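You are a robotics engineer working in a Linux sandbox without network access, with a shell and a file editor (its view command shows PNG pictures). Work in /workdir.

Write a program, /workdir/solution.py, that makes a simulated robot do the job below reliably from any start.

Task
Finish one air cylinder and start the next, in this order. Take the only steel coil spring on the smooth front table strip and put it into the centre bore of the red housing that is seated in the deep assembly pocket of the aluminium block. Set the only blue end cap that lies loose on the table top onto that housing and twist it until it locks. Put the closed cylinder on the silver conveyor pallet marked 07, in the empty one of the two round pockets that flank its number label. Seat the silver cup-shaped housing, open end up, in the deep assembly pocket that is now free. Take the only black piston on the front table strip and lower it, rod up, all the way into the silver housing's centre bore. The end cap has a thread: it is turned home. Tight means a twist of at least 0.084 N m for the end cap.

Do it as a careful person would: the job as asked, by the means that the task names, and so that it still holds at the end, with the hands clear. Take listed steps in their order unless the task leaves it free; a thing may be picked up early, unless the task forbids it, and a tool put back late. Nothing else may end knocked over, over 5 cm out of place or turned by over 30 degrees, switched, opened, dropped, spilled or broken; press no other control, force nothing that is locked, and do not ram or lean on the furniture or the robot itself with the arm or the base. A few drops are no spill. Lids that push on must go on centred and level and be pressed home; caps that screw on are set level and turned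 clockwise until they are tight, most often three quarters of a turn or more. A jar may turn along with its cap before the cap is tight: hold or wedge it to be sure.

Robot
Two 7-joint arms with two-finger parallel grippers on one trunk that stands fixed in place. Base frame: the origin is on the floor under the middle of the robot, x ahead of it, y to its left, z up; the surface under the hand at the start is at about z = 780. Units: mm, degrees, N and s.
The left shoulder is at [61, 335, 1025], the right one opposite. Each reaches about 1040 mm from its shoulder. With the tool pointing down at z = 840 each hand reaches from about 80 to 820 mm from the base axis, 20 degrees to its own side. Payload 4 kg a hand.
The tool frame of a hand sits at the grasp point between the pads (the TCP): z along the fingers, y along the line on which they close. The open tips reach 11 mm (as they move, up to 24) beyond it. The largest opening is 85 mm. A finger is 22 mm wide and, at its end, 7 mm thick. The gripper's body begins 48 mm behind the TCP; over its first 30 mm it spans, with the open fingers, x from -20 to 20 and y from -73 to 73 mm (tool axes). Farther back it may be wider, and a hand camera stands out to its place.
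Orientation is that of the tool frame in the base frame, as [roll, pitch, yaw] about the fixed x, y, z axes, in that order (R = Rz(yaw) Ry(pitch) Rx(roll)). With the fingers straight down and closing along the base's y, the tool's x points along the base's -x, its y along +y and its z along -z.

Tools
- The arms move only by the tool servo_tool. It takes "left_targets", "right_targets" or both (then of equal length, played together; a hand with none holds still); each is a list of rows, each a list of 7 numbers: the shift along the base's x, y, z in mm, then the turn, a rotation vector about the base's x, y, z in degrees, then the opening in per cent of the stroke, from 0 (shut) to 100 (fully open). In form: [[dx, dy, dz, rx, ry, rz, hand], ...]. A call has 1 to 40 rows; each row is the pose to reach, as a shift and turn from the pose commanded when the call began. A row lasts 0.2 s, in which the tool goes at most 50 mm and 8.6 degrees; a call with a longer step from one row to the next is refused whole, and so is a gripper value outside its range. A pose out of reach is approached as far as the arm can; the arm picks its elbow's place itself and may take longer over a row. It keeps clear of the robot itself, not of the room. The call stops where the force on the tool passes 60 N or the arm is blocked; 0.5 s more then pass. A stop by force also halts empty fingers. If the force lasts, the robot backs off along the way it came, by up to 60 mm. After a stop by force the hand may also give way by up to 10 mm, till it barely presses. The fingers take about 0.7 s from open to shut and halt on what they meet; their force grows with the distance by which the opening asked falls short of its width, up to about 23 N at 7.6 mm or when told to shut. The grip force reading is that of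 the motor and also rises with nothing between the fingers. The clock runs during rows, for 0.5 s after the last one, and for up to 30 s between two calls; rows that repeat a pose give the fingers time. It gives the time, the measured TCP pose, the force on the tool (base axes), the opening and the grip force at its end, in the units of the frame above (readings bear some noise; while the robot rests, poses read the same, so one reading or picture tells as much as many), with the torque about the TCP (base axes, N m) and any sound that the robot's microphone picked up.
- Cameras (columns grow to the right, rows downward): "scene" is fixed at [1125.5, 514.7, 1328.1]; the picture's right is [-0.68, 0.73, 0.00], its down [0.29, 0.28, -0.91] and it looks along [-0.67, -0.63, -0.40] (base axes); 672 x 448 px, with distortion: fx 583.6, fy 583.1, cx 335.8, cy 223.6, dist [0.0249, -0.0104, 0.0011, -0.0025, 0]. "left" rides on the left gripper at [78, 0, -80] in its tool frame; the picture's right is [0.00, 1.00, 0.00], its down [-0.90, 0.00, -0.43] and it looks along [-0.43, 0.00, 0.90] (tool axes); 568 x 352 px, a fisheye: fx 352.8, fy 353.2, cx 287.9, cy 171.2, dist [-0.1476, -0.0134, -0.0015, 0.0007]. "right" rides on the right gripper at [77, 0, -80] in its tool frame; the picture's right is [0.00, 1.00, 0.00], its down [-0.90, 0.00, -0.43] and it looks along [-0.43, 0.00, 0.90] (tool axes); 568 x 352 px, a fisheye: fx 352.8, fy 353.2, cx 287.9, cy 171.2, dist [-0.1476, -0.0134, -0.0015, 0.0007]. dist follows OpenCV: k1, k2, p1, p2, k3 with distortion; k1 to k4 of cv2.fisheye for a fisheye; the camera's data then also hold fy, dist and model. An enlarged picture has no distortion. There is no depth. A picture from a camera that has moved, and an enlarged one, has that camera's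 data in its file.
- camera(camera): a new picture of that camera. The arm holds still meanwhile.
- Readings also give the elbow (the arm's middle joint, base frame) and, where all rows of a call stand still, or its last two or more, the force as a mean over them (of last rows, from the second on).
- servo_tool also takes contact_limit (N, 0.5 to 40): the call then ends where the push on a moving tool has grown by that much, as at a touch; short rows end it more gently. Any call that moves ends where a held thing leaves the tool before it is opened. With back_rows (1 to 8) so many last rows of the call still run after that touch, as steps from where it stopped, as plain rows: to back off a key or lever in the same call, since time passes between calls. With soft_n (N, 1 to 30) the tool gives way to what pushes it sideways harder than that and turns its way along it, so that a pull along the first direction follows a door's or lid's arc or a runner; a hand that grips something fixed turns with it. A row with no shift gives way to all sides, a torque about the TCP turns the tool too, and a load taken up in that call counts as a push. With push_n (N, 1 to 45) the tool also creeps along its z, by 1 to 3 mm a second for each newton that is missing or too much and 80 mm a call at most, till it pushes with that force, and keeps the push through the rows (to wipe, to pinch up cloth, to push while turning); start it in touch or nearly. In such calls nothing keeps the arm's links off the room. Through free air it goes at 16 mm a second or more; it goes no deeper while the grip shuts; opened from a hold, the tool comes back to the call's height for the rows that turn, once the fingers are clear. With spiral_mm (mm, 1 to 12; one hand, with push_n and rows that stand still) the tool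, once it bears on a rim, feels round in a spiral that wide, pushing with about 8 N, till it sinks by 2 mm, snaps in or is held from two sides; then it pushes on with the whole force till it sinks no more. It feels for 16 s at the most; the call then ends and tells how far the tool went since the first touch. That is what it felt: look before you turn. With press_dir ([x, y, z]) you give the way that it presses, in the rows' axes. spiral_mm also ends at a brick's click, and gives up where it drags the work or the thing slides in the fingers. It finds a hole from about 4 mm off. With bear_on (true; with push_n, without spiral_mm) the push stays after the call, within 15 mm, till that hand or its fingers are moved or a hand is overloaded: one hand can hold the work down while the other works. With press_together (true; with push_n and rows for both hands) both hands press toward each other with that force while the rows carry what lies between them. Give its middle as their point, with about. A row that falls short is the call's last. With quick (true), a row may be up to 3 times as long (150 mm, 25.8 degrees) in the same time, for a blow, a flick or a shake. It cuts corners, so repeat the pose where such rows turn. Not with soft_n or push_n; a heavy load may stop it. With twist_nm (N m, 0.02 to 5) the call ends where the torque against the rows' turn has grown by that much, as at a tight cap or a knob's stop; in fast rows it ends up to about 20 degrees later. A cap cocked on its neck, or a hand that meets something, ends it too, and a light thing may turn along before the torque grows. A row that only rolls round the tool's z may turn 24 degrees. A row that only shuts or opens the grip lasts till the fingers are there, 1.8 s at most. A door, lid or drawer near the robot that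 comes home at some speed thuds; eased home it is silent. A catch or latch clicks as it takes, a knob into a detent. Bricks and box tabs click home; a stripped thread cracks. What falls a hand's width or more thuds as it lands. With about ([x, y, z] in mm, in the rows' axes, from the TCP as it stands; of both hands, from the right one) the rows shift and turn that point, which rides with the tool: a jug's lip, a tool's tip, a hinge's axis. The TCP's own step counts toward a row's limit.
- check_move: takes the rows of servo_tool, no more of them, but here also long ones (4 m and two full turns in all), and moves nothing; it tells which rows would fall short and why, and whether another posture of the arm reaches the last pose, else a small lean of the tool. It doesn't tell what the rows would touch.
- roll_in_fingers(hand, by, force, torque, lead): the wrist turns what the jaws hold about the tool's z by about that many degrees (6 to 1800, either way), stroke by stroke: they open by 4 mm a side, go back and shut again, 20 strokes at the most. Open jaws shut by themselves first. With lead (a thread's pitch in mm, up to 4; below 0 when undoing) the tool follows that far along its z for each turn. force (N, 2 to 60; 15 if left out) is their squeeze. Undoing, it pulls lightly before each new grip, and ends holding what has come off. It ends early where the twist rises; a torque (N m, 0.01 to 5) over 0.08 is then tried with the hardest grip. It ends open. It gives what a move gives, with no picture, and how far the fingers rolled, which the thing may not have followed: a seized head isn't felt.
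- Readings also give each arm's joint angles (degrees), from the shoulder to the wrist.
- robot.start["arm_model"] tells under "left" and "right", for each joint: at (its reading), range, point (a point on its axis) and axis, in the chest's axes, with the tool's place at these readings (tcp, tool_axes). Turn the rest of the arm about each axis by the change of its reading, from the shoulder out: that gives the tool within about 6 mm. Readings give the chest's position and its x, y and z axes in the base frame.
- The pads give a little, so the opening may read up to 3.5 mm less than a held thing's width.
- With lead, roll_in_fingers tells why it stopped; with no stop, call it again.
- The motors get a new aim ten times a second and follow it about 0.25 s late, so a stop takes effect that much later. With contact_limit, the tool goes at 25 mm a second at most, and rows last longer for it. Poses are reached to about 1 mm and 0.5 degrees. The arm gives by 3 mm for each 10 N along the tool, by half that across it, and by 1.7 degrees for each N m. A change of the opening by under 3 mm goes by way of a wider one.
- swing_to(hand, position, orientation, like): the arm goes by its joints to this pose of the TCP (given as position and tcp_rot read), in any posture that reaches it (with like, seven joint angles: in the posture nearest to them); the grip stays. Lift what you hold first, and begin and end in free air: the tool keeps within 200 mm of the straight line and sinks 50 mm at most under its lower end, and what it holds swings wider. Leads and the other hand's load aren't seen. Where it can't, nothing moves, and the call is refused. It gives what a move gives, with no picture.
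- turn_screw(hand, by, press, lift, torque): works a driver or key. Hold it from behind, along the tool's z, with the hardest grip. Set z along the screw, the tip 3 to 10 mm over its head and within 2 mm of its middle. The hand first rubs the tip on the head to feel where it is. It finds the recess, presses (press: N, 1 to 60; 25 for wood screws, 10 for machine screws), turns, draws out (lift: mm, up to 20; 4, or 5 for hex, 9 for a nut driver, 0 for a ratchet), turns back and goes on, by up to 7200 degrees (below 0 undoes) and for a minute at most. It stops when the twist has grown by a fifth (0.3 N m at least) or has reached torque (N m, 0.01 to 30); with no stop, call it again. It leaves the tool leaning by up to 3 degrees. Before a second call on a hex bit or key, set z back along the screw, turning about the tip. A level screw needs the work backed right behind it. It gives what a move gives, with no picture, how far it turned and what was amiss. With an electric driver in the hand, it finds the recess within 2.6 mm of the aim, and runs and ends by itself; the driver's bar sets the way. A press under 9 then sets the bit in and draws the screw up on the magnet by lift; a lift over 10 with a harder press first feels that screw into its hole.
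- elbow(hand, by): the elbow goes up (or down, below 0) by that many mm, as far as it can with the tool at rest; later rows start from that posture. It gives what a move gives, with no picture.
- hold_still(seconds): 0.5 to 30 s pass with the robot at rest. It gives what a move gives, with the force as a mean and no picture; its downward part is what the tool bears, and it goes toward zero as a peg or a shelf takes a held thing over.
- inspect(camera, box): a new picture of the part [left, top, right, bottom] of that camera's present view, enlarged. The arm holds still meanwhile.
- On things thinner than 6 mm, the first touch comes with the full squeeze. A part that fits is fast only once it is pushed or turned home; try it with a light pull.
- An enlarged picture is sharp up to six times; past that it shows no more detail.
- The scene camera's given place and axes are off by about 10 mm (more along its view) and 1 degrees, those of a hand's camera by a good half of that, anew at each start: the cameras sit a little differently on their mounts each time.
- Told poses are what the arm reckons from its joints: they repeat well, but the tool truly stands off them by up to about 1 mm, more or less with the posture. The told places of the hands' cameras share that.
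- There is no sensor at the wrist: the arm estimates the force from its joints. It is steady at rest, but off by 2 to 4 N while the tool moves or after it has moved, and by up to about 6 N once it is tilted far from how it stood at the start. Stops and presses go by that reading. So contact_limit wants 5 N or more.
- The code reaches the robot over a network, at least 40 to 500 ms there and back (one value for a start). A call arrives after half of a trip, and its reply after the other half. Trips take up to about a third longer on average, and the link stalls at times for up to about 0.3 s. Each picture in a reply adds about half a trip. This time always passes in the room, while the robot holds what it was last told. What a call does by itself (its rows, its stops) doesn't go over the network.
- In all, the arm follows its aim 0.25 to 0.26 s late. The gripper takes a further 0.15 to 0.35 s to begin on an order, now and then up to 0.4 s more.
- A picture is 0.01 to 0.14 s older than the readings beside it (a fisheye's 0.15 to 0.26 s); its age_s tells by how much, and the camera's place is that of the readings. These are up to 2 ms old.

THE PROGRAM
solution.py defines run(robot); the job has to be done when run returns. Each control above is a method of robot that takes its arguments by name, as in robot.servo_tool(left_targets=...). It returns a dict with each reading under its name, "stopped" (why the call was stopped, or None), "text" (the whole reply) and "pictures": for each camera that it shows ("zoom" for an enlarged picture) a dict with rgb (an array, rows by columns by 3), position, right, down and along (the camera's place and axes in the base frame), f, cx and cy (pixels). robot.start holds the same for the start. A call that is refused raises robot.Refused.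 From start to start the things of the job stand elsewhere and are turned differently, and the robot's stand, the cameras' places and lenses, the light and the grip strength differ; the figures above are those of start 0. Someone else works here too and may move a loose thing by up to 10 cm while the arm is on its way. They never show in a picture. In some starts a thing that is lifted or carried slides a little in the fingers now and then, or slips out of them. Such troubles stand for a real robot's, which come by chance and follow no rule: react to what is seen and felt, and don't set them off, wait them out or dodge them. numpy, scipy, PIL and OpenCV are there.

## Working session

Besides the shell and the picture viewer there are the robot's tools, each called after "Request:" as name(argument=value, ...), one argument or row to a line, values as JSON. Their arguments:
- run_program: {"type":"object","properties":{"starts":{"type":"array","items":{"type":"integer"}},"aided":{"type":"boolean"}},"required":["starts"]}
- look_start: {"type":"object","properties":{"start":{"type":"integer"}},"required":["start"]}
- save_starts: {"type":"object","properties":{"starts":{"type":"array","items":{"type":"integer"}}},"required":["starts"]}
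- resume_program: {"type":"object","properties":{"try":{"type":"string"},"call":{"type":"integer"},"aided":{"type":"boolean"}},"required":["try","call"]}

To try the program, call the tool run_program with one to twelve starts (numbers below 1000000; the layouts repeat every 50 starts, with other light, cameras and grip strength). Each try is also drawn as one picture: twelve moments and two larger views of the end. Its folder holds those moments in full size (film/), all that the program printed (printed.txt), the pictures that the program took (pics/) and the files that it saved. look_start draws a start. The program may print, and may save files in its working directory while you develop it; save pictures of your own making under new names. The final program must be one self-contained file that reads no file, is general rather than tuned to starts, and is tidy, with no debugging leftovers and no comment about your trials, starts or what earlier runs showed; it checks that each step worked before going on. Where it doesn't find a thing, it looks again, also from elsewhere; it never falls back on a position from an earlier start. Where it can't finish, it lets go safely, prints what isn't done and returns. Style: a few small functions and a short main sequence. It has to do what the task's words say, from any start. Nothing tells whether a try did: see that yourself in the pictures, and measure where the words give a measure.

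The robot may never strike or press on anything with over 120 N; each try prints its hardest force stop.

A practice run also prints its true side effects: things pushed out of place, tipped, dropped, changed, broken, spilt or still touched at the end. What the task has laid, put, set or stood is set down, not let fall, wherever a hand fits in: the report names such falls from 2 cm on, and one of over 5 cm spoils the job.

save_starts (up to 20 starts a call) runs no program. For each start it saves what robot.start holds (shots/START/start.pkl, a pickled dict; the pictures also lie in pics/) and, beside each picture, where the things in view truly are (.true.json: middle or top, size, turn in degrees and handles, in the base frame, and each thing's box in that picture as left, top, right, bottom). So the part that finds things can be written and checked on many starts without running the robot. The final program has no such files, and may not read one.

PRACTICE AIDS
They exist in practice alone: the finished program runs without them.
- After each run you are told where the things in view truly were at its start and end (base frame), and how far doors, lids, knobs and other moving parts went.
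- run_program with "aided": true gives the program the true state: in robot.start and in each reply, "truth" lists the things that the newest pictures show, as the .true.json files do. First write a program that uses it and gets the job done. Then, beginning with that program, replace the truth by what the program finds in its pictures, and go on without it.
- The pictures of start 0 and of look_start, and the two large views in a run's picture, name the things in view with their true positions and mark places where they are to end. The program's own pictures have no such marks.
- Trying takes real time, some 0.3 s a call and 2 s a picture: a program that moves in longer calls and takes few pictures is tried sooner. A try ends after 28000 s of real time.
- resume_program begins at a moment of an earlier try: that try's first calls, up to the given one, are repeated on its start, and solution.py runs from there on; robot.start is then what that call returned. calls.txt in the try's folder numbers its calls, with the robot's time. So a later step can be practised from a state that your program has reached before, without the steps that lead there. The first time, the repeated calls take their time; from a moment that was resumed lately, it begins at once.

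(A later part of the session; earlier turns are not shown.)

```bash
cd /workdir && wc -l main.py && sed -n 1,330p main.py
```

```text
949 main.py
"""Closes one air cylinder, sets it on pallet 07 and starts the next one.

Every part and every seat is round, so each is found by its circular edges in a hand camera's
picture. The hands lean forward, which lengthens their reach and turns their cameras downward.
Units: mm, degrees, N.
"""
from collections import namedtuple
from contextlib import suppress
from itertools import product

import cv2
import numpy as np
from scipy.ndimage import maximum_filter
from scipy.optimize import least_squares, minimize
from scipy.spatial.transform import Rotation

UP = np.array([0.0, 0.0, 1.0])
TABLE = 780.0
CRUISE = TABLE + 125.0            # height of the TCP that clears the fittings on the table
FITTINGS = 290.0                  # they stand this far in front of the block; then the smooth strip begins
STROKE = 85.0
CARRY = 60.0                      # mm/s
CAMERA = np.array([77.0, 0.0, -80.0])     # in the tool frame
WRIST = np.array([0.0, 0.0, -309.5])
UPPER_ARM, FOREARM = 421.0, 314.0
WRIST_RANGE = (305.0, 715.0)      # from the shoulder
POSTURE = [0, 30, 0, 80, 0, 70, 0]        # joint angles with the elbow up and the wrist in mid-range
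SWERVES = [0, 30, -30, 60, -60, 90, -90, 15, -15, 45, -45, 75, -75]       # of a hand that needs room
WIND_UP = 1.7                     # degrees that the arm gives for each N m
TIGHT = 0.09                      # N m

# A ring is an edge: (radius, height over the thing's top, +1 / -1 / 0 where the tone
# rises / falls / changes either way outward). A fit counts from the quality `least` on.
Shape = namedtuple("Shape", "tone rings least")
RED_RIM = Shape("red", [(20.0, -0.5, -1), (16.55, -0.5, 1), (12.22, -1.9, -1), (10.22, -1.9, 1)], 0.5)
SILVER_RIM = Shape("grey", [(20.0, -0.5, 0), (19.5, 0.0, 0), (17.05, 0.0, 0), (16.55, -0.5, 0),
                            (12.22, -1.9, 0), (11.85, -1.5, 0), (10.65, -1.5, 0), (10.22, -1.9, 0)], 0.4)
BLUE_DISC = Shape("blue", [(20.0, -0.5, -1), (4.46, -0.5, 1)], 0.6)
BLACK_DISC = Shape("grey", [(9.7, -18.0, 1)], 0.48)
COILS = Shape("grey", [(7.5, -1, 0), (6.6, -1, 0), (7.5, -8, 0), (6.6, -8, 0), (6.6, -16, 0)], 0.33)
SPECK = Shape("texture", [(10.0, -8.0, -1)], 0.0)
POCKET = Shape("grey", [(21.25, 0.0, 1), (20.75, -0.5, 1)], 0.5)

# far, near: its looks from high up and from close by; tone: what tells it from the clutter
# width, bite: where the pads grip it when it stands, and how far down
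# waist, tilts: how far under its top they grip it when it has fallen, and the hand's leans to right it
# rise, release: its top over its seat when it is home, and when it is let go
# body: its outline as cylinders (radius, lower end, upper end), from the bottom up
Part = namedtuple("Part", "name far near tone height width bite waist tilts rise release body")
SPRING = Part("spring", SPECK, COILS, "colour", 17.0, 15.0, 11.0, 8.5, (-18, 60), -1.0, 12.5,
              [(7.05, z, z) for z in np.linspace(-16.5, -0.5, 6)])
CAP = Part("end cap", BLUE_DISC, BLUE_DISC, "hue", 8.0, 40.0, 7.0, 2.0, (-26, 74), 4.3, 4.3,
           [(4.6, -5, -5), (13.0, -8, -8), (16.0, -8, -4), (20.0, -4, 0), (4.6, -1, -1)])
CYLINDER = Part("closed cylinder", BLUE_DISC, BLUE_DISC, "hue", 29.3, 40.0, 13.5, 12.0, (-18, 60), 25.3, 25.3,
                [(20.0, -29.3, -4), (20.0, -4, 0), (4.6, -1, -1)])
HOUSING = Part("silver housing", SILVER_RIM, SILVER_RIM, "colour", 25.0, 40.0, 10.0, 9.0, (-18, 60), 12.0, 12.0,
               [(20.0, -25, 0), (16.8, 0, 0), (12.0, -1.5, -1.5), (10.4, -1.5, -1.5)])
PISTON = Part("piston", BLACK_DISC, BLACK_DISC, "colour", 21.0, 8.0, 10.0, 3.5, (0, 66), -1.0, 11.5,
              [(9.7, -21, -17.5), (4.0, -17.5, 0)])

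POCKETS_BY_LABEL = [(59.5, 13.5, 0.0), (-59.5, 13.5, 0.0)]
# Places to look down on: for a part in the base frame; for a lost one from the block and from the pallet's pocket.
OVER_STRIP = [(430, -130), (430, -300), (430, 0), (300, -130), (300, -300), (600, -130), (600, -300)]
OVER_FITTINGS = [(720, -220), (720, -100), (600, -220)]
OVER_TABLE = [(-490, 110), (-410, 75), (-290, 75), (-170, 75), (-50, 75),
              (-50, -75), (-170, -75), (-290, -75), (-400, -260), (-410, -75)]
OVER_PALLET = [(-70, -50), (-70, 50), (0, 0)]

Fit = namedtuple("Fit", "centre quality")
Grip = namedtuple("Grip", "pos rot width")
Pose = namedtuple("Pose", "centre axis score quality")
Seat = namedtuple("Seat", "arm shape centre rot gate")
# Where a lost part is looked for: a free spot to stand it up on, and how the area looked before.
Area = namedtuple("Area", "arm stations spot heading views", defaults=[None])


class Failed(Exception):
    """The job can't go on."""


class Mishap(Failed):
    """One attempt went wrong; another may work."""


def norm(vector):
    return float(np.linalg.norm(vector))


def blur(image, sigma):
    return cv2.GaussianBlur(image, (0, 0), sigma)


def spin(angle):
    return Rotation.from_euler("z", angle, degrees=True)


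def lean(heading, tilt):
    """The hand points down and by `tilt` toward `heading`, with its camera on top."""
    return Rotation.from_euler("xyz", [180, -tilt, heading], degrees=True)


def grid(centre, half, step, axes=np.eye(3)):
    ticks = np.arange(-half, half + step / 2, step)
    return centre + ticks[:, None, None] * axes[:, 0] + ticks[None, :, None] * axes[:, 1]


def heading_of(vector):
    return np.degrees(np.arctan2(vector[1], vector[0]))


def slant_of(vector):
    return np.degrees(np.arctan2(norm(vector[:2]), vector[2]))


def apart(first, second):
    return np.degrees((first * second.inv()).magnitude())


def at_least(point, height):
    return np.array([*point[:2], max(point[2], height)])


def peaks(votes, places, least=-1.0):
    """The (votes, place) pairs of the local maxima, best first."""
    peak = (votes == maximum_filter(votes, 25)) & (votes > least)
    return sorted(zip(votes[peak], places[peak]), key=lambda pair: -pair[0])


def girth(part):
    return 2 * max(radius for radius, *_ in part.body)


def extent(part, axis, direction):
    """The part's size along that direction."""
    along = min(abs(axis @ direction), 1.0)
    return along * part.height + np.sqrt(1 - along ** 2) * girth(part)


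def tip_reach(opening):
    """How far the pads reach beyond the TCP."""
    return 24.3 - 55.5 * (1 - np.sqrt(1 - (opening / 114.3 - 0.094) ** 2))


# ---------------------------------------------------------------- pictures

class View:
    """A picture and its camera; `mount` (shift, turn) corrects the camera's told pose."""

    def __init__(self, data, mount):
        self.data = data
        told = np.stack([data["right"], data["down"], data["along"]], axis=1)
        self.eye = data["position"] + told @ mount[:3]
        self.axes = told @ Rotation.from_rotvec(mount[3:], degrees=True).as_matrix()
        self.focal = np.array([data["f"], data.get("fy", data["f"])])
        self.middle = np.array([data["cx"], data["cy"]])
        self.angles = np.linspace(0.0, 1.25, 2000)
        if data.get("model") == "fisheye":
            self.radii = self.angles * np.polyval([*data["dist"][::-1], 1.0], self.angles ** 2)
        else:
            self.radii = np.tan(self.angles)

    def pixels(self, points):
        local = (points - self.eye) @ self.axes
        aside = np.hypot(local[..., 0], local[..., 1]) + 1e-9
        radius = np.interp(np.arctan2(aside, local[..., 2]), self.angles, self.radii)
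        return self.middle + self.focal * local[..., :2] * (radius / aside)[..., None]

    def ray(self, pixel):
        flat = (pixel - self.middle) / self.focal
        angle = np.interp(norm(flat), self.radii, self.angles)
        return self.axes @ [*(flat / (norm(flat) + 1e-9) * np.sin(angle)), np.cos(angle)]

    def scale(self, point):
        """Pixels to the mm at that point."""
        return self.focal[0] / norm(point - self.eye)

    def tone(self, name):
        red, green, blue = np.moveaxis(self.data["rgb"].astype(np.float32), -1, 0)
        grey = (red + green + blue) / 3
        if name in ("colour", "hue"):
            logs = np.log(np.dstack([red, green, blue]) + 20)
            return logs if name == "colour" else logs - logs.mean(axis=2, keepdims=True)
        if name == "texture":
            return 20 * blur(np.minimum(abs(blur(grey, 0.7) - blur(grey, 1.5)), 3), 2.5)
        return {"grey": grey, "red": red - green, "blue": blue - red}[name]

    def sample(self, image, points):
        at = self.pixels(points).astype(np.float32)
        return cv2.remap(image, at[..., 0], at[..., 1], cv2.INTER_LINEAR, borderMode=cv2.BORDER_REPLICATE)


def ring_peaks(view, shape, centre, reach, step):
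    """The (score, place) pairs, best first, where the edges round a place match the shape."""
    margin = int(shape.rings[0][0] / step) + 3
    half = (int(reach / step) + margin) * step
    offset = np.mgrid[-margin:margin + 1, -margin:margin + 1]
    distance = np.hypot(*offset) + 1e-9
    outward = (offset[0] + 1j * offset[1]) / distance
    image = blur(view.tone(shape.tone), 0.9 * step * view.scale(centre))
    votes = 0.0
    for radius, rise, sign in shape.rings:
        gx, gy = np.gradient(view.sample(image, grid(centre + rise * UP, half, step)))
        size = np.hypot(gx, gy) + 1e-6
        order = 1 if sign else 2
        field = ((gx + 1j * gy) / size) ** order * size / (size + 2 * np.median(size) + 0.3)
        weight = np.exp(-0.5 * ((distance - radius / step) / 0.7) ** 2)
        kernel = outward ** order * weight / weight.sum() * (sign or 1) / len(shape.rings)
        for part in (np.real, np.imag):
            votes = votes + cv2.filter2D(np.float32(part(field)), -1, np.float32(part(kernel)))
    inner = np.s_[margin:-margin, margin:-margin]
    return peaks(votes[inner], grid(centre, half, step)[inner])


def fit_rings(view, shape, guess, reach=10.0, depth=0.0):
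    """Fits the level shape within `reach` of the guess and `depth` of its height."""
    seeds = [ring_peaks(view, shape, guess + rise * UP, reach, 0.25)[0]
             for rise in np.linspace(-depth, depth, 2 * int(depth / 5) + 3)[1:-1]]
    start = max(seeds, key=lambda seed: seed[0])[1]
    sight = (view.eye - start) / (view.eye - start)[2]
    spokes = spin(np.arange(0, 360, 2.4)[:, None]).apply([1.0, 0.0, 0.0])
    radius, rise, sign = np.array(shape.rings).T[:, :, None]
    edge = radius[..., None] * spokes + rise[..., None] * UP
    ways = np.array([[1.0, 0.0, 0.0], [0.0, 1.0, 0.0], 5 * sight])[:3 if depth else 2]

    def contrast(centre, across):
        return view.sample(image, centre + edge + across) - view.sample(image, centre + edge - across)

    def cost(centre):
        step = contrast(centre, width * spokes)
        return -np.mean(np.where(sign, sign * step, abs(step)) / np.sqrt(abs(step) + 3))

    best = start
    for width in (0.3, 0.1, 0.1):
        image = blur(view.tone(shape.tone), 0.8 * width * view.scale(start))
        best = min((best + (start[2] - best[2] + d) * sight for d in np.arange(-depth, depth + 0.1, 0.25)), key=cost)
        options = {"initial_simplex": width * np.eye(len(ways) + 1, len(ways), -1), "xatol": 0.005, "fatol": 1.0}
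        best += minimize(lambda q: cost(best + q @ ways), 0 * ways[:, 0], method="Nelder-Mead", options=options).x @ ways
    step, stray = contrast(best, width * spokes), contrast(best, width * np.cross(UP, spokes))
    agree = np.where(sign, sign * step, abs(step) - abs(stray))
    return Fit(best, np.mean(agree / (abs(step) + abs(stray) + 1.5)))


def find_pad(view, arm, side):
    """Matches the outline of one black finger pad: (picture, pixel, the place that it shows)."""
    end = tip_reach(arm.width)
    edge = [(6 + 5 * np.cos(a), end - 5 + 5 * np.sin(a)) for a in np.linspace(0, np.pi / 2, 7)]
    corners = [(way * x, side * (arm.width / 2 + y), z)
               for x, z in edge + [(11.0, end - 37.0)] for way in (1, -1) for y in (0.0, 1.6)]
    place = arm.pos + arm.rot.apply([0.0, side * arm.width / 2, end - 5.0])
    outline = view.pixels(arm.pos + arm.rot.apply(corners)) - view.pixels(place)
    anchor = np.ceil(-outline.min(axis=0)).astype(int) + 2
    mask = np.zeros(np.ceil(outline.max(axis=0) + anchor + 3).astype(int)[::-1] * 4, np.uint8)
    cv2.fillConvexPoly(mask, cv2.convexHull(np.round((outline + anchor) * 4 + 1.5).astype(np.int32)), 255)
    mask = cv2.resize(mask, None, fx=0.25, fy=0.25, interpolation=cv2.INTER_AREA).astype(np.float32)
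    bend = cv2.Laplacian(blur(np.log(view.tone("grey") + 40), 1.5), cv2.CV_32F)
    score = cv2.filter2D(bend, -1, mask, anchor=tuple(map(int, anchor)), borderType=cv2.BORDER_CONSTANT)
    return view.data, np.array(cv2.minMaxLoc(score)[3], float), place


def solve_mount(pads, sightings=(), landmark=np.zeros(3)):
    """The camera's mount, and a landmark's place, from the pads and sightings of that landmark."""
    def misfit(q):
        errors = [q[3:6] * 0.1, (q[6:] - landmark) * 0.01]
        for data, pixel, place in [*pads, *[(*sighting, q[6:]) for sighting in sightings]]:
            view = View(data, q[:6])
            errors.append(np.cross(view.ray(pixel), place - view.eye))
        return np.concatenate(errors)

    return np.split(least_squares(misfit, [0.0] * 6 + list(landmark)).x, [6])


def draw_label(step):
    """The label of pallet 07, with `step` mm to the pixel; it reads along the first index."""
    label = np.full((130, 500), 255, np.uint8)
    arrow = np.array([(0, -22), (30, -22), (30, -50), (70, 0), (30, 50), (30, 22), (0, 22)])
    cv2.fillPoly(label, [arrow + (tail, 65) for tail in (20, 100, 330, 410)], 0)
    cv2.ellipse(label, (214, 65), (22, 37), 0, 0, 360, 0, 15)
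    cv2.polylines(label, [np.array([(260, 29), (306, 29), (284, 68), (275, 102)])], False, 0, 15)
    return cv2.resize(np.float32(label[::-1].T), None, fx=0.1 / step, fy=0.1 / step, interpolation=cv2.INTER_AREA)


def match_label(view, guess, half, step, turns, rises):
    """The best match of that label: its middle, its turn and the likeness of its worse digit."""
    image, label, matches = view.tone("grey"), draw_label(step), []
    sight = (view.eye - guess) / (view.eye - guess)[2]
    digits = [np.s_[int(first / step):int((first + 7) / step)] for first in (18, 25)]
    for turn, rise in product(turns, rises):
        places = grid(guess + rise * sight, half, step, spin(turn).as_matrix())
        plan = view.sample(image, places)
        _, score, _, (j, i) = cv2.minMaxLoc(cv2.matchTemplate(plan, label, cv2.TM_CCOEFF_NORMED))
        box = np.s_[i:i + label.shape[0], j:j + label.shape[1]]
        likeness = min(cv2.matchTemplate(plan[box][d], label[d], cv2.TM_CCOEFF_NORMED).item() for d in digits)
        matches.append((score, places[box].mean(axis=(0, 1)), turn, likeness))
    return max(matches, key=lambda match: match[0])[1:]


def novelty(before, after, part):
    """Brings out the patches of the part's size that differ from an earlier picture from the same place."""
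    flow = cv2.calcOpticalFlowFarneback(after.tone("grey"), before.tone("grey"), None, 0.5, 3, 61, 3, 5, 1.1, 0)
    source = flow + np.dstack(np.indices(flow.shape[:2], np.float32)[::-1])
    old, new = (blur(tone, 0.8) - blur(tone, girth(part) / 6) for tone in (before.tone(part.tone), after.tone(part.tone)))
    old = cv2.remap(old, source, None, cv2.INTER_CUBIC, borderMode=cv2.BORDER_REPLICATE)
    change = blur(np.sum((new - old) ** 2, axis=2), 1.5)
    share = change / (change + 0.15 * blur(np.sum(old ** 2, axis=2), 1.5) + 4 * np.median(change) + 0.0005)
    return blur(share, girth(part) / 3) - blur(share, 2 * girth(part))


def new_places(befores, afters, centre, part):
    """The (score, place) pairs, best first, where the views agree that something new lies."""
    places = np.stack([grid(centre + rise * UP, 340, 2.0) for rise in range(5, 70, 10)])
    votes, weights = np.zeros(places.shape[:3]), 0.3
    for before, after in zip(befores, afters):
        image = novelty(before, after, part)
        down, across = np.indices(image.shape) / np.reshape(image.shape, (2, 1, 1))
        fingers = (down > 0.64) & (abs(across - 0.5) > 0.2)
        focus = cv2.createHanningWindow(image.shape[::-1], cv2.CV_32F) * ~fingers
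        seen = np.stack([after.sample(np.dstack([image * focus, focus]), level) for level in places])
        votes, weights = votes + seen[..., 0], weights + seen[..., 1]
    return peaks(votes / weights, places, 0.15)


def edges(image):
    """At each pixel the cosine and sine of twice the edge's angle, times its strength, and that strength."""
    gy, gx = np.gradient(np.atleast_3d(blur(image, 0.8)), axis=(0, 1))
    return np.dstack([np.sum(g, axis=2) for g in (gx * gx - gy * gy, 2 * gx * gy, gx * gx + gy * gy)])


def sketch(view, part, centre, axis, shrink, half):
    """A line drawing of the part in that pose, round the middle of a square picture."""
    side = np.cross(axis, np.eye(3)[np.argmin(abs(axis))])
```

```bash
cd /workdir && sed -n 330,660p main.py
```

```text
    side = np.cross(axis, np.eye(3)[np.argmin(abs(axis))])
    spokes = Rotation.from_rotvec(np.arange(0, 360, 10)[:, None] * axis, degrees=True).apply(side / norm(side))
    canvas = np.zeros((2 * half + 1, 2 * half + 1), np.uint8)
    way = 1 if axis @ (view.eye - centre) > 0 else -1
    for radius, *ends in part.body[::way]:
        rings = centre + radius * spokes + (np.array(ends)[::way, None, None] + part.height / 2) * axis
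        rings = np.int32(16 * ((view.pixels(rings) - view.pixels(centre)) * shrink + half))
        hull = rings[1] if ends[0] == ends[1] else cv2.convexHull(rings.reshape(-1, 2))
        if ends[0] != ends[1]:
            cv2.fillConvexPoly(canvas, hull, 0, shift=4)
        cv2.polylines(canvas, [hull, rings[1]], True, 255, 1, cv2.LINE_AA, shift=4)
    return np.float32(canvas) / 255


def match_poses(views, part, guess, axes, reach, step):
    """For each axis the place within `reach` where the part's outline fits the views; best first."""
    ticks = np.arange(-reach, reach + step / 2, step)
    places = np.concatenate([grid(guess + rise * UP, reach, step) for rise in ticks])
    half = int(np.hypot(girth(part), part.height) / 2 / step) + 5
    levels, poses = [], []
    for view in views:
        shrink, field = 1 / (step * view.scale(guess)), blur(edges(view.tone(part.tone)), 1.2)
        field = cv2.resize(field[..., :2] / (field[..., 2:] + 3e-4), None, None, shrink, shrink, cv2.INTER_AREA)
        field = cv2.copyMakeBorder(field, half, half, half, half, cv2.BORDER_CONSTANT)
        levels.append((view, shrink, field, np.float32((view.pixels(places) + 0.5) * shrink - 0.5)))
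    for axis in axes:
        votes, length = 0.0, 0.0
        for view, shrink, field, pixels in levels:
            drawn = edges(sketch(view, part, guess, axis, shrink, half))
            votes = votes + cv2.remap(cv2.matchTemplate(field, drawn[..., :2], cv2.TM_CCORR), pixels, None, cv2.INTER_LINEAR)
            length += np.hypot(drawn[..., 0], drawn[..., 1]).sum()
        poses.append(Pose(places.reshape(-1, 3)[votes.argmax()], axis, votes.max() - 0.2 * length, votes.max() / length))
    return sorted(poses, key=lambda pose: -pose.score)


def directions(count):
    """So many unit vectors, spread evenly over all directions."""
    z = np.linspace(1, -1, count)
    return spin(137.508 * np.arange(count)[:, None]).apply(np.stack([np.sqrt(1 - z ** 2), 0 * z, z], axis=1))


def fit_pose(views, part, guess):
    """The middle and the axis of a part, from coarse to fine; only a wide one can lie upside down."""
    step = np.sqrt(girth(part)) / 4.5
    axes = [axis for axis in directions(300) if part.width > 30 or slant_of(axis) < 125]
    poses = match_poses(views, part, guess, axes, 12 + girth(part) / 2, step)
    for count, keep in ((2000, 6), (15000, 1)):
        axes, step = directions(count), step / 1.7
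        poses = [match_poses(views, part, pose.centre, axes[np.argsort(axes @ pose.axis)[-20:]], 6 * step, step)[0]
                 for pose in poses[:keep]]
        poses.sort(key=lambda pose: -pose.score)
    return poses[0]


# ---------------------------------------------------------------- arms

class Arm:
    """One arm: `aim` and `aim_rot` are its commanded pose, `pos` and `rot` the measured one."""

    def __init__(self, robot, side, tilt):
        self.robot, self.side, self.tilt = robot, side, tilt
        self.sign = 1 if side == "left" else -1
        self.shoulder = np.array([61.0, 335.0 * self.sign, 1025.0])
        self.home = np.array([500.0, 420.0 * self.sign, 1080.0])
        self.mount, self.pads, self.other = np.zeros(6), [], None
        self.holding, self.parked = False, False
        self.read(robot.start)
        self.aim, self.aim_rot, self.opening = self.pos, self.rot, STROKE
        self.first_pos, self.first_rot = self.pos, self.rot

    def read(self, reply):
        self.pos = np.array(reply[self.side + "_position"])
        self.rot = Rotation.from_euler("xyz", reply[self.side + "_tcp_rot"], degrees=True)
        self.force = np.array(reply[self.side + "_contact_force"])
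        self.moment = np.array(reply[self.side + "_moment"])
        self.width, self.joints = reply[self.side + "_grip_width"], reply[self.side + "_joint angles"]

    def play(self, shifts, turns, **options):
        """Runs these rows and tells why they stopped, if they did."""
        rows = [[*map(float, s), *map(float, t), self.opening / STROKE * 100] for s, t in zip(shifts, turns)]
        reply = self.robot.servo_tool(**{self.side + "_targets": rows}, **options)
        self.read(reply)
        self.aim = self.aim + shifts[-1]
        self.aim_rot = Rotation.from_rotvec(turns[-1], degrees=True) * self.aim_rot
        stopped = reply["stopped"] or ("out of reach" if "out of reach" in reply["text"] else None)
        if stopped:
            self.aim, self.aim_rot = self.pos, self.rot
        return stopped

    def move(self, pos, rot=None, speed=150.0, rest=1):
        """A move that starts and ends gently; it is straight unless the wrist comes too near the shoulder."""
        rot = self.aim_rot if rot is None else rot
        shift, turn = pos - self.aim, (rot * self.aim_rot.inv()).as_rotvec(degrees=True)
        if not rest and norm(shift) + norm(turn) < 0.01:
            return
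        count = int(norm(shift) / (0.2 * speed) + norm(turn) / 5.4) + 1
        shares = (1 - np.cos(np.pi * np.minimum(np.arange(1, count + rest + 1) / count, 1)))[:, None] / 2
        rots = Rotation.from_rotvec(shares * turn, degrees=True) * self.aim_rot
        places = self.aim + shares * shift
        wrists = places + rots.apply(WRIST) - self.shoulder
        places += wrists * np.maximum((WRIST_RANGE[0] - 25) / np.linalg.norm(wrists, axis=1, keepdims=True) - 1, 0)
        for rows in np.array_split(range(len(places)), len(places) // 40 + 1):
            stopped = self.play(places[rows] - self.aim, (rots[rows] * self.aim_rot.inv()).as_rotvec(degrees=True))
            if stopped and "left the tool" in stopped and not self.holding:
                return self.move(pos, rot, speed, rest)
            if stopped:
                raise Mishap(stopped.split(";")[0])

    def lower(self, drop):
        """Goes down slowly, and tells whether it got there without a touch."""
        count = min(int(drop / 4) + 1, 40)
        return not self.play(np.linspace(0, -drop * UP, count + 1)[1:], np.zeros((count, 3)), contact_limit=8.0)

    def cruise(self, pos, rot, speed=150.0):
        """Goes there, over the fittings unless it is close by; wide turns pass the wrist's mid-range."""
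        self.parked = False
        turning = apart(self.aim_rot, rot) > 30
        if turning or norm((pos - self.aim)[:2]) > 100:
            self.move(at_least(self.aim, CRUISE), speed=speed, rest=0)
            middle = self.neutral(self.aim, 0.0 if self.reaches(self.aim, self.neutral(self.aim)) else 25.0)
            if turning and apart(self.aim_rot, middle) + apart(rot, middle) > 160:
                self.move(self.aim, middle, rest=0)
            self.move(at_least(pos, CRUISE), rot, speed, rest=0)
        self.move(pos, rot, speed, rest=2)

    def travel(self, pos, rot, speed=150.0):
        """Cruises there once the other arm is away; if stopped or flipped over, an empty hand starts anew."""
        self.other.park()
        if not self.holding:
            with suppress(Mishap):
                self.cruise(pos, rot, speed)
                if self.joints[1] > 0 and abs(self.joints[4]) < 120:
                    return
            self.park()
        self.cruise(pos, rot, speed)

    def reset(self, posture):
        """Takes up that posture where the hand is; after it the commanded pose is known exactly."""
        self.aim, self.aim_rot = self.pos, self.rot
        with suppress(self.robot.Refused):
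            self.read(self.robot.swing_to(hand=self.side, position=self.pos.tolist(), like=list(posture),
                                          orientation=self.rot.as_euler("xyz", degrees=True).tolist()))

    def orbit(self, centre, angle):
        """Turns the hand about the upright line through `centre`."""
        turns = spin(np.linspace(0, angle, int(np.ceil(abs(angle) / 5)) + 1)[1:, None])
        self.play(turns.apply(self.aim - centre) + centre - self.aim, turns.as_rotvec(degrees=True))

    def grip(self, opening):
        self.opening, self.holding = float(opening), False
        self.move(self.aim, rest=3)
        self.holding = self.width > opening + 3

    def neutral(self, pos, tilt=0.0):
        """The lean at that place in which the wrist can turn equally far both ways."""
        return lean(heading_of(pos - self.shoulder) - 20 * self.sign, tilt)

    def reaches(self, pos, rot):
        span = norm(pos + rot.apply(WRIST) - self.shoulder)
        return WRIST_RANGE[0] < span < WRIST_RANGE[1] and apart(rot, self.neutral(pos)) < 155

    def descends(self, pos, rot):
        """Whether the hand can come straight down to that pose."""
        return self.reaches(pos, rot) and self.reaches(at_least(pos + 50 * UP, CRUISE), rot)

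    def bend(self, pos, rot):
        """The angle between hand and forearm; where it is small, the wrist may flip over."""
        wrist = pos + rot.apply(WRIST) - self.shoulder
        corner = np.arccos((FOREARM ** 2 + wrist @ wrist - UPPER_ARM ** 2) / (2 * FOREARM * norm(wrist)))
        forearm = lean(heading_of(wrist), 180 - slant_of(wrist) - np.degrees(corner))
        return slant_of((forearm.inv() * rot).apply(UP))

    def stance(self, point, swerve=0.0):
        """A lean of the hand in which it can look at the point and grip there, if possible with a bent wrist."""
        leans = [lean(heading_of(point - self.shoulder) + swerve + turn, self.tilt)
                 for turn in (*range(0, -121, -10), *range(10, 71, 10))]
        leans = [rot for rot in leans if self.reaches(point + 15 * UP, rot) and self.reaches(self.viewpoint(point, rot), rot)]
        if not leans:
            raise Mishap(f"the {self.side} arm doesn't reach {point.round()}")
        return max(leans, key=lambda rot: min(self.bend(point + 15 * UP, rot), 18))

    def viewpoint(self, point, rot, height=170.0):
        """Where the TCP stands when the camera sees the point just ahead of a held part."""
        sight = rot.apply([-0.38, 0.0, 0.92])
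        return point + sight * height / sight[2] - rot.apply(CAMERA)

    def look(self):
        return View(self.robot.camera(camera=self.side)["pictures"][self.side], self.mount)

    def zoom(self, point, radius):
        first = View(self.robot.start["pictures"][self.side], self.mount)
        point = self.first_pos + (self.first_rot * self.rot.inv()).apply(point - self.pos)
        size = np.array(first.data["rgb"].shape[1::-1])
        half = min(radius * first.scale(point), size[1] / 2)
        middle = np.clip(first.pixels(point), half, size - half)
        box = [int(v) for v in (*(middle - half), *(middle + half))]
        return View(self.robot.inspect(camera=self.side, box=box)["pictures"]["zoom"], self.mount)

    def park(self):
        """Makes room for the other arm."""
        if self.parked:
            return
        with suppress(Mishap):
            self.move(at_least(self.aim, CRUISE), rest=0)
            self.move(at_least((self.aim + self.home) / 2, self.home[2]), rest=0)
            self.cruise(self.home, lean(0, 0))
        self.reset(POSTURE)
        self.parked = True


# ---------------------------------------------------------------- finding things

def ready_arms(robot):
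    """Turns each hand, by the outer side, until its camera is in front."""
    left, right = Arm(robot, "left", 50.0), Arm(robot, "right", 25.0)
    left.other, right.other = right, left
    for arm in (left, right):
        arm.move(np.array([420.0, 240.0 * arm.sign, 1130.0]), lean(-90 * arm.sign, 0))
        arm.park()
    return left, right


def find_mount(arm):
    """Finds where the camera sits from the open pads, seen against the table until two looks agree."""
    for x, y in ((450, -170), (400, -200), (480, -140), (420, -130), (470, -230), (380, -160)):
        arm.travel(np.array([x, y, CRUISE]), lean(-45 if arm.sign > 0 else -20, 25))
        before = arm.mount
        pictures = {side: arm.zoom(arm.pos + arm.rot.apply([0, side * 42, 5]), 24).data for side in (1, -1)}
        for _ in range(3):
            arm.pads = [find_pad(View(data, arm.mount), arm, side) for side, data in pictures.items()]
            arm.mount = solve_mount(arm.pads)[0]
        if norm(arm.mount - before) < 0.6:
            return
        if norm(arm.mount[3:]) > 2 or norm(arm.mount[:3]) > 25:
            arm.mount = np.zeros(6)
    raise Failed(f"the {arm.side} camera doesn't show the finger pads")


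def triangulate(seat):
    """Sights the seat from several sides, which gives its place and the rest of the camera's mount."""
    arm, sightings = seat.arm, []
    for height, offset in ((240, (0, 0, 0)), (180, (-50, 45, 0)), (180, (-50, -45, 0)), (160, (0, 0, 0))):
        arm.move(arm.viewpoint(seat.centre + offset, seat.rot, height), seat.rot, rest=2)
        view = arm.zoom(seat.centre, 28)
        fit = fit_rings(view, seat.shape, seat.centre, reach=6.0, depth=4.0)
        if fit.quality > seat.shape.least:
            sightings.append((view.data, view.pixels(fit.centre)))
    arm.mount, centre = solve_mount(arm.pads, sightings, seat.centre)
    return measure_seat(seat._replace(centre=centre))


def measure(arm, shape, guess, rot, depth=0.0):
    """The middle of a round thing's top as seen from close by, or None if it isn't there."""
    for _ in range(3):
        arm.travel(arm.viewpoint(guess, rot), rot)
        fit = fit_rings(arm.zoom(guess, shape.rings[0][0] + 10), shape, guess, depth=depth)
        if fit.quality < shape.least:
            break
        if norm((fit.centre - guess)[:2]) < 4:
            return fit.centre
        guess = np.array([*fit.centre[:2], guess[2]])
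    return None


def measure_seat(seat):
    """The seat as it is seen now; if a held part hides it, as it was seen before."""
    centre = measure(seat.arm, seat.shape, seat.centre, seat.rot, 4.0)
    return seat if centre is None else seat._replace(centre=centre)


def search(arm, far, near, stations, depth=0.0):
    """Looks round one station after another for a thing whose top is at about the station's height."""
    for station in np.array(stations, float):
        rot = arm.stance(station)
        arm.travel(arm.viewpoint(station, rot, 280.0), rot)
        for _, place in ring_peaks(arm.look(), far, station, 200.0, 1.0)[:3]:
            fit = fit_rings(arm.zoom(place, near.rings[0][0] + 20), near, place, depth=depth)
            if fit.quality > 0.6 * near.least:
                top = measure(arm, near, fit.centre, arm.stance(place), depth)
                if top is not None:
                    return top
                arm.travel(arm.viewpoint(station, rot, 280.0), rot)
    return None


def find_red_housing(arm):
    stations = [(x, y, TABLE + 50) for x, y in ((730, -160), (730, -320), (700, 0), (550, -160))]
    top = search(arm, RED_RIM, RED_RIM, stations, depth=10.0)
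    if top is None:
        raise Failed("no red housing is to be seen in the block")
    gate = np.array([top[0] - FITTINGS, top[1] - 10, TABLE + 30])
    return triangulate(Seat(arm, RED_RIM, top, arm.stance(top), gate))


def find_pallet_pocket(arm):
    """Reads the pallet's label and gives the empty one of the two pockets beside it."""
    rot = lean(-20, 35)
    for station in ((730, 230), (850, 230), (730, 380), (580, 230)):
        guess = np.array([*station, TABLE + 150])
        arm.travel(arm.viewpoint(guess, rot, 270.0), rot)
        label, turn, _ = match_label(arm.look(), guess, 200, 1.0, range(0, 360, 10), (-30, 0, 30))
        label, turn, likeness = match_label(arm.zoom(label, 40), label, 40, 0.25,
                                            range(turn - 6, turn + 7, 2), range(-24, 25, 4))
        if likeness < 0.8:
            continue
        for place in label + spin(turn).apply(POCKETS_BY_LABEL):
            view = arm.zoom(place, 36)
            fit = fit_rings(view, POCKET, place, depth=10.0)
            colour = view.sample(view.tone("red"), grid(place, 20, 1.0))
            if fit.quality > POCKET.least and colour.mean() < 15:
                gate = fit.centre + [-40, -70, 24]
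                return triangulate(Seat(arm, POCKET, fit.centre, arm.stance(fit.centre, -25.0), gate))
    raise Failed("no empty pocket is to be seen beside a label 07")


def lay_out(arm, origin, offsets, spot, heading):
    """The area that is seen from stations at these offsets."""
    return Area(arm, [origin + [x, y, 0.0] for x, y in offsets], origin + [*spot, 0.0], heading)


def look_over(area):
    """A picture from above each station."""
    arm, views = area.arm, []
    for station in area.stations:
        rot = arm.stance(station)
        arm.opening = STROKE
        arm.travel(arm.viewpoint(station, rot, 270.0), rot)
        views.append(arm.look())
    return views
```

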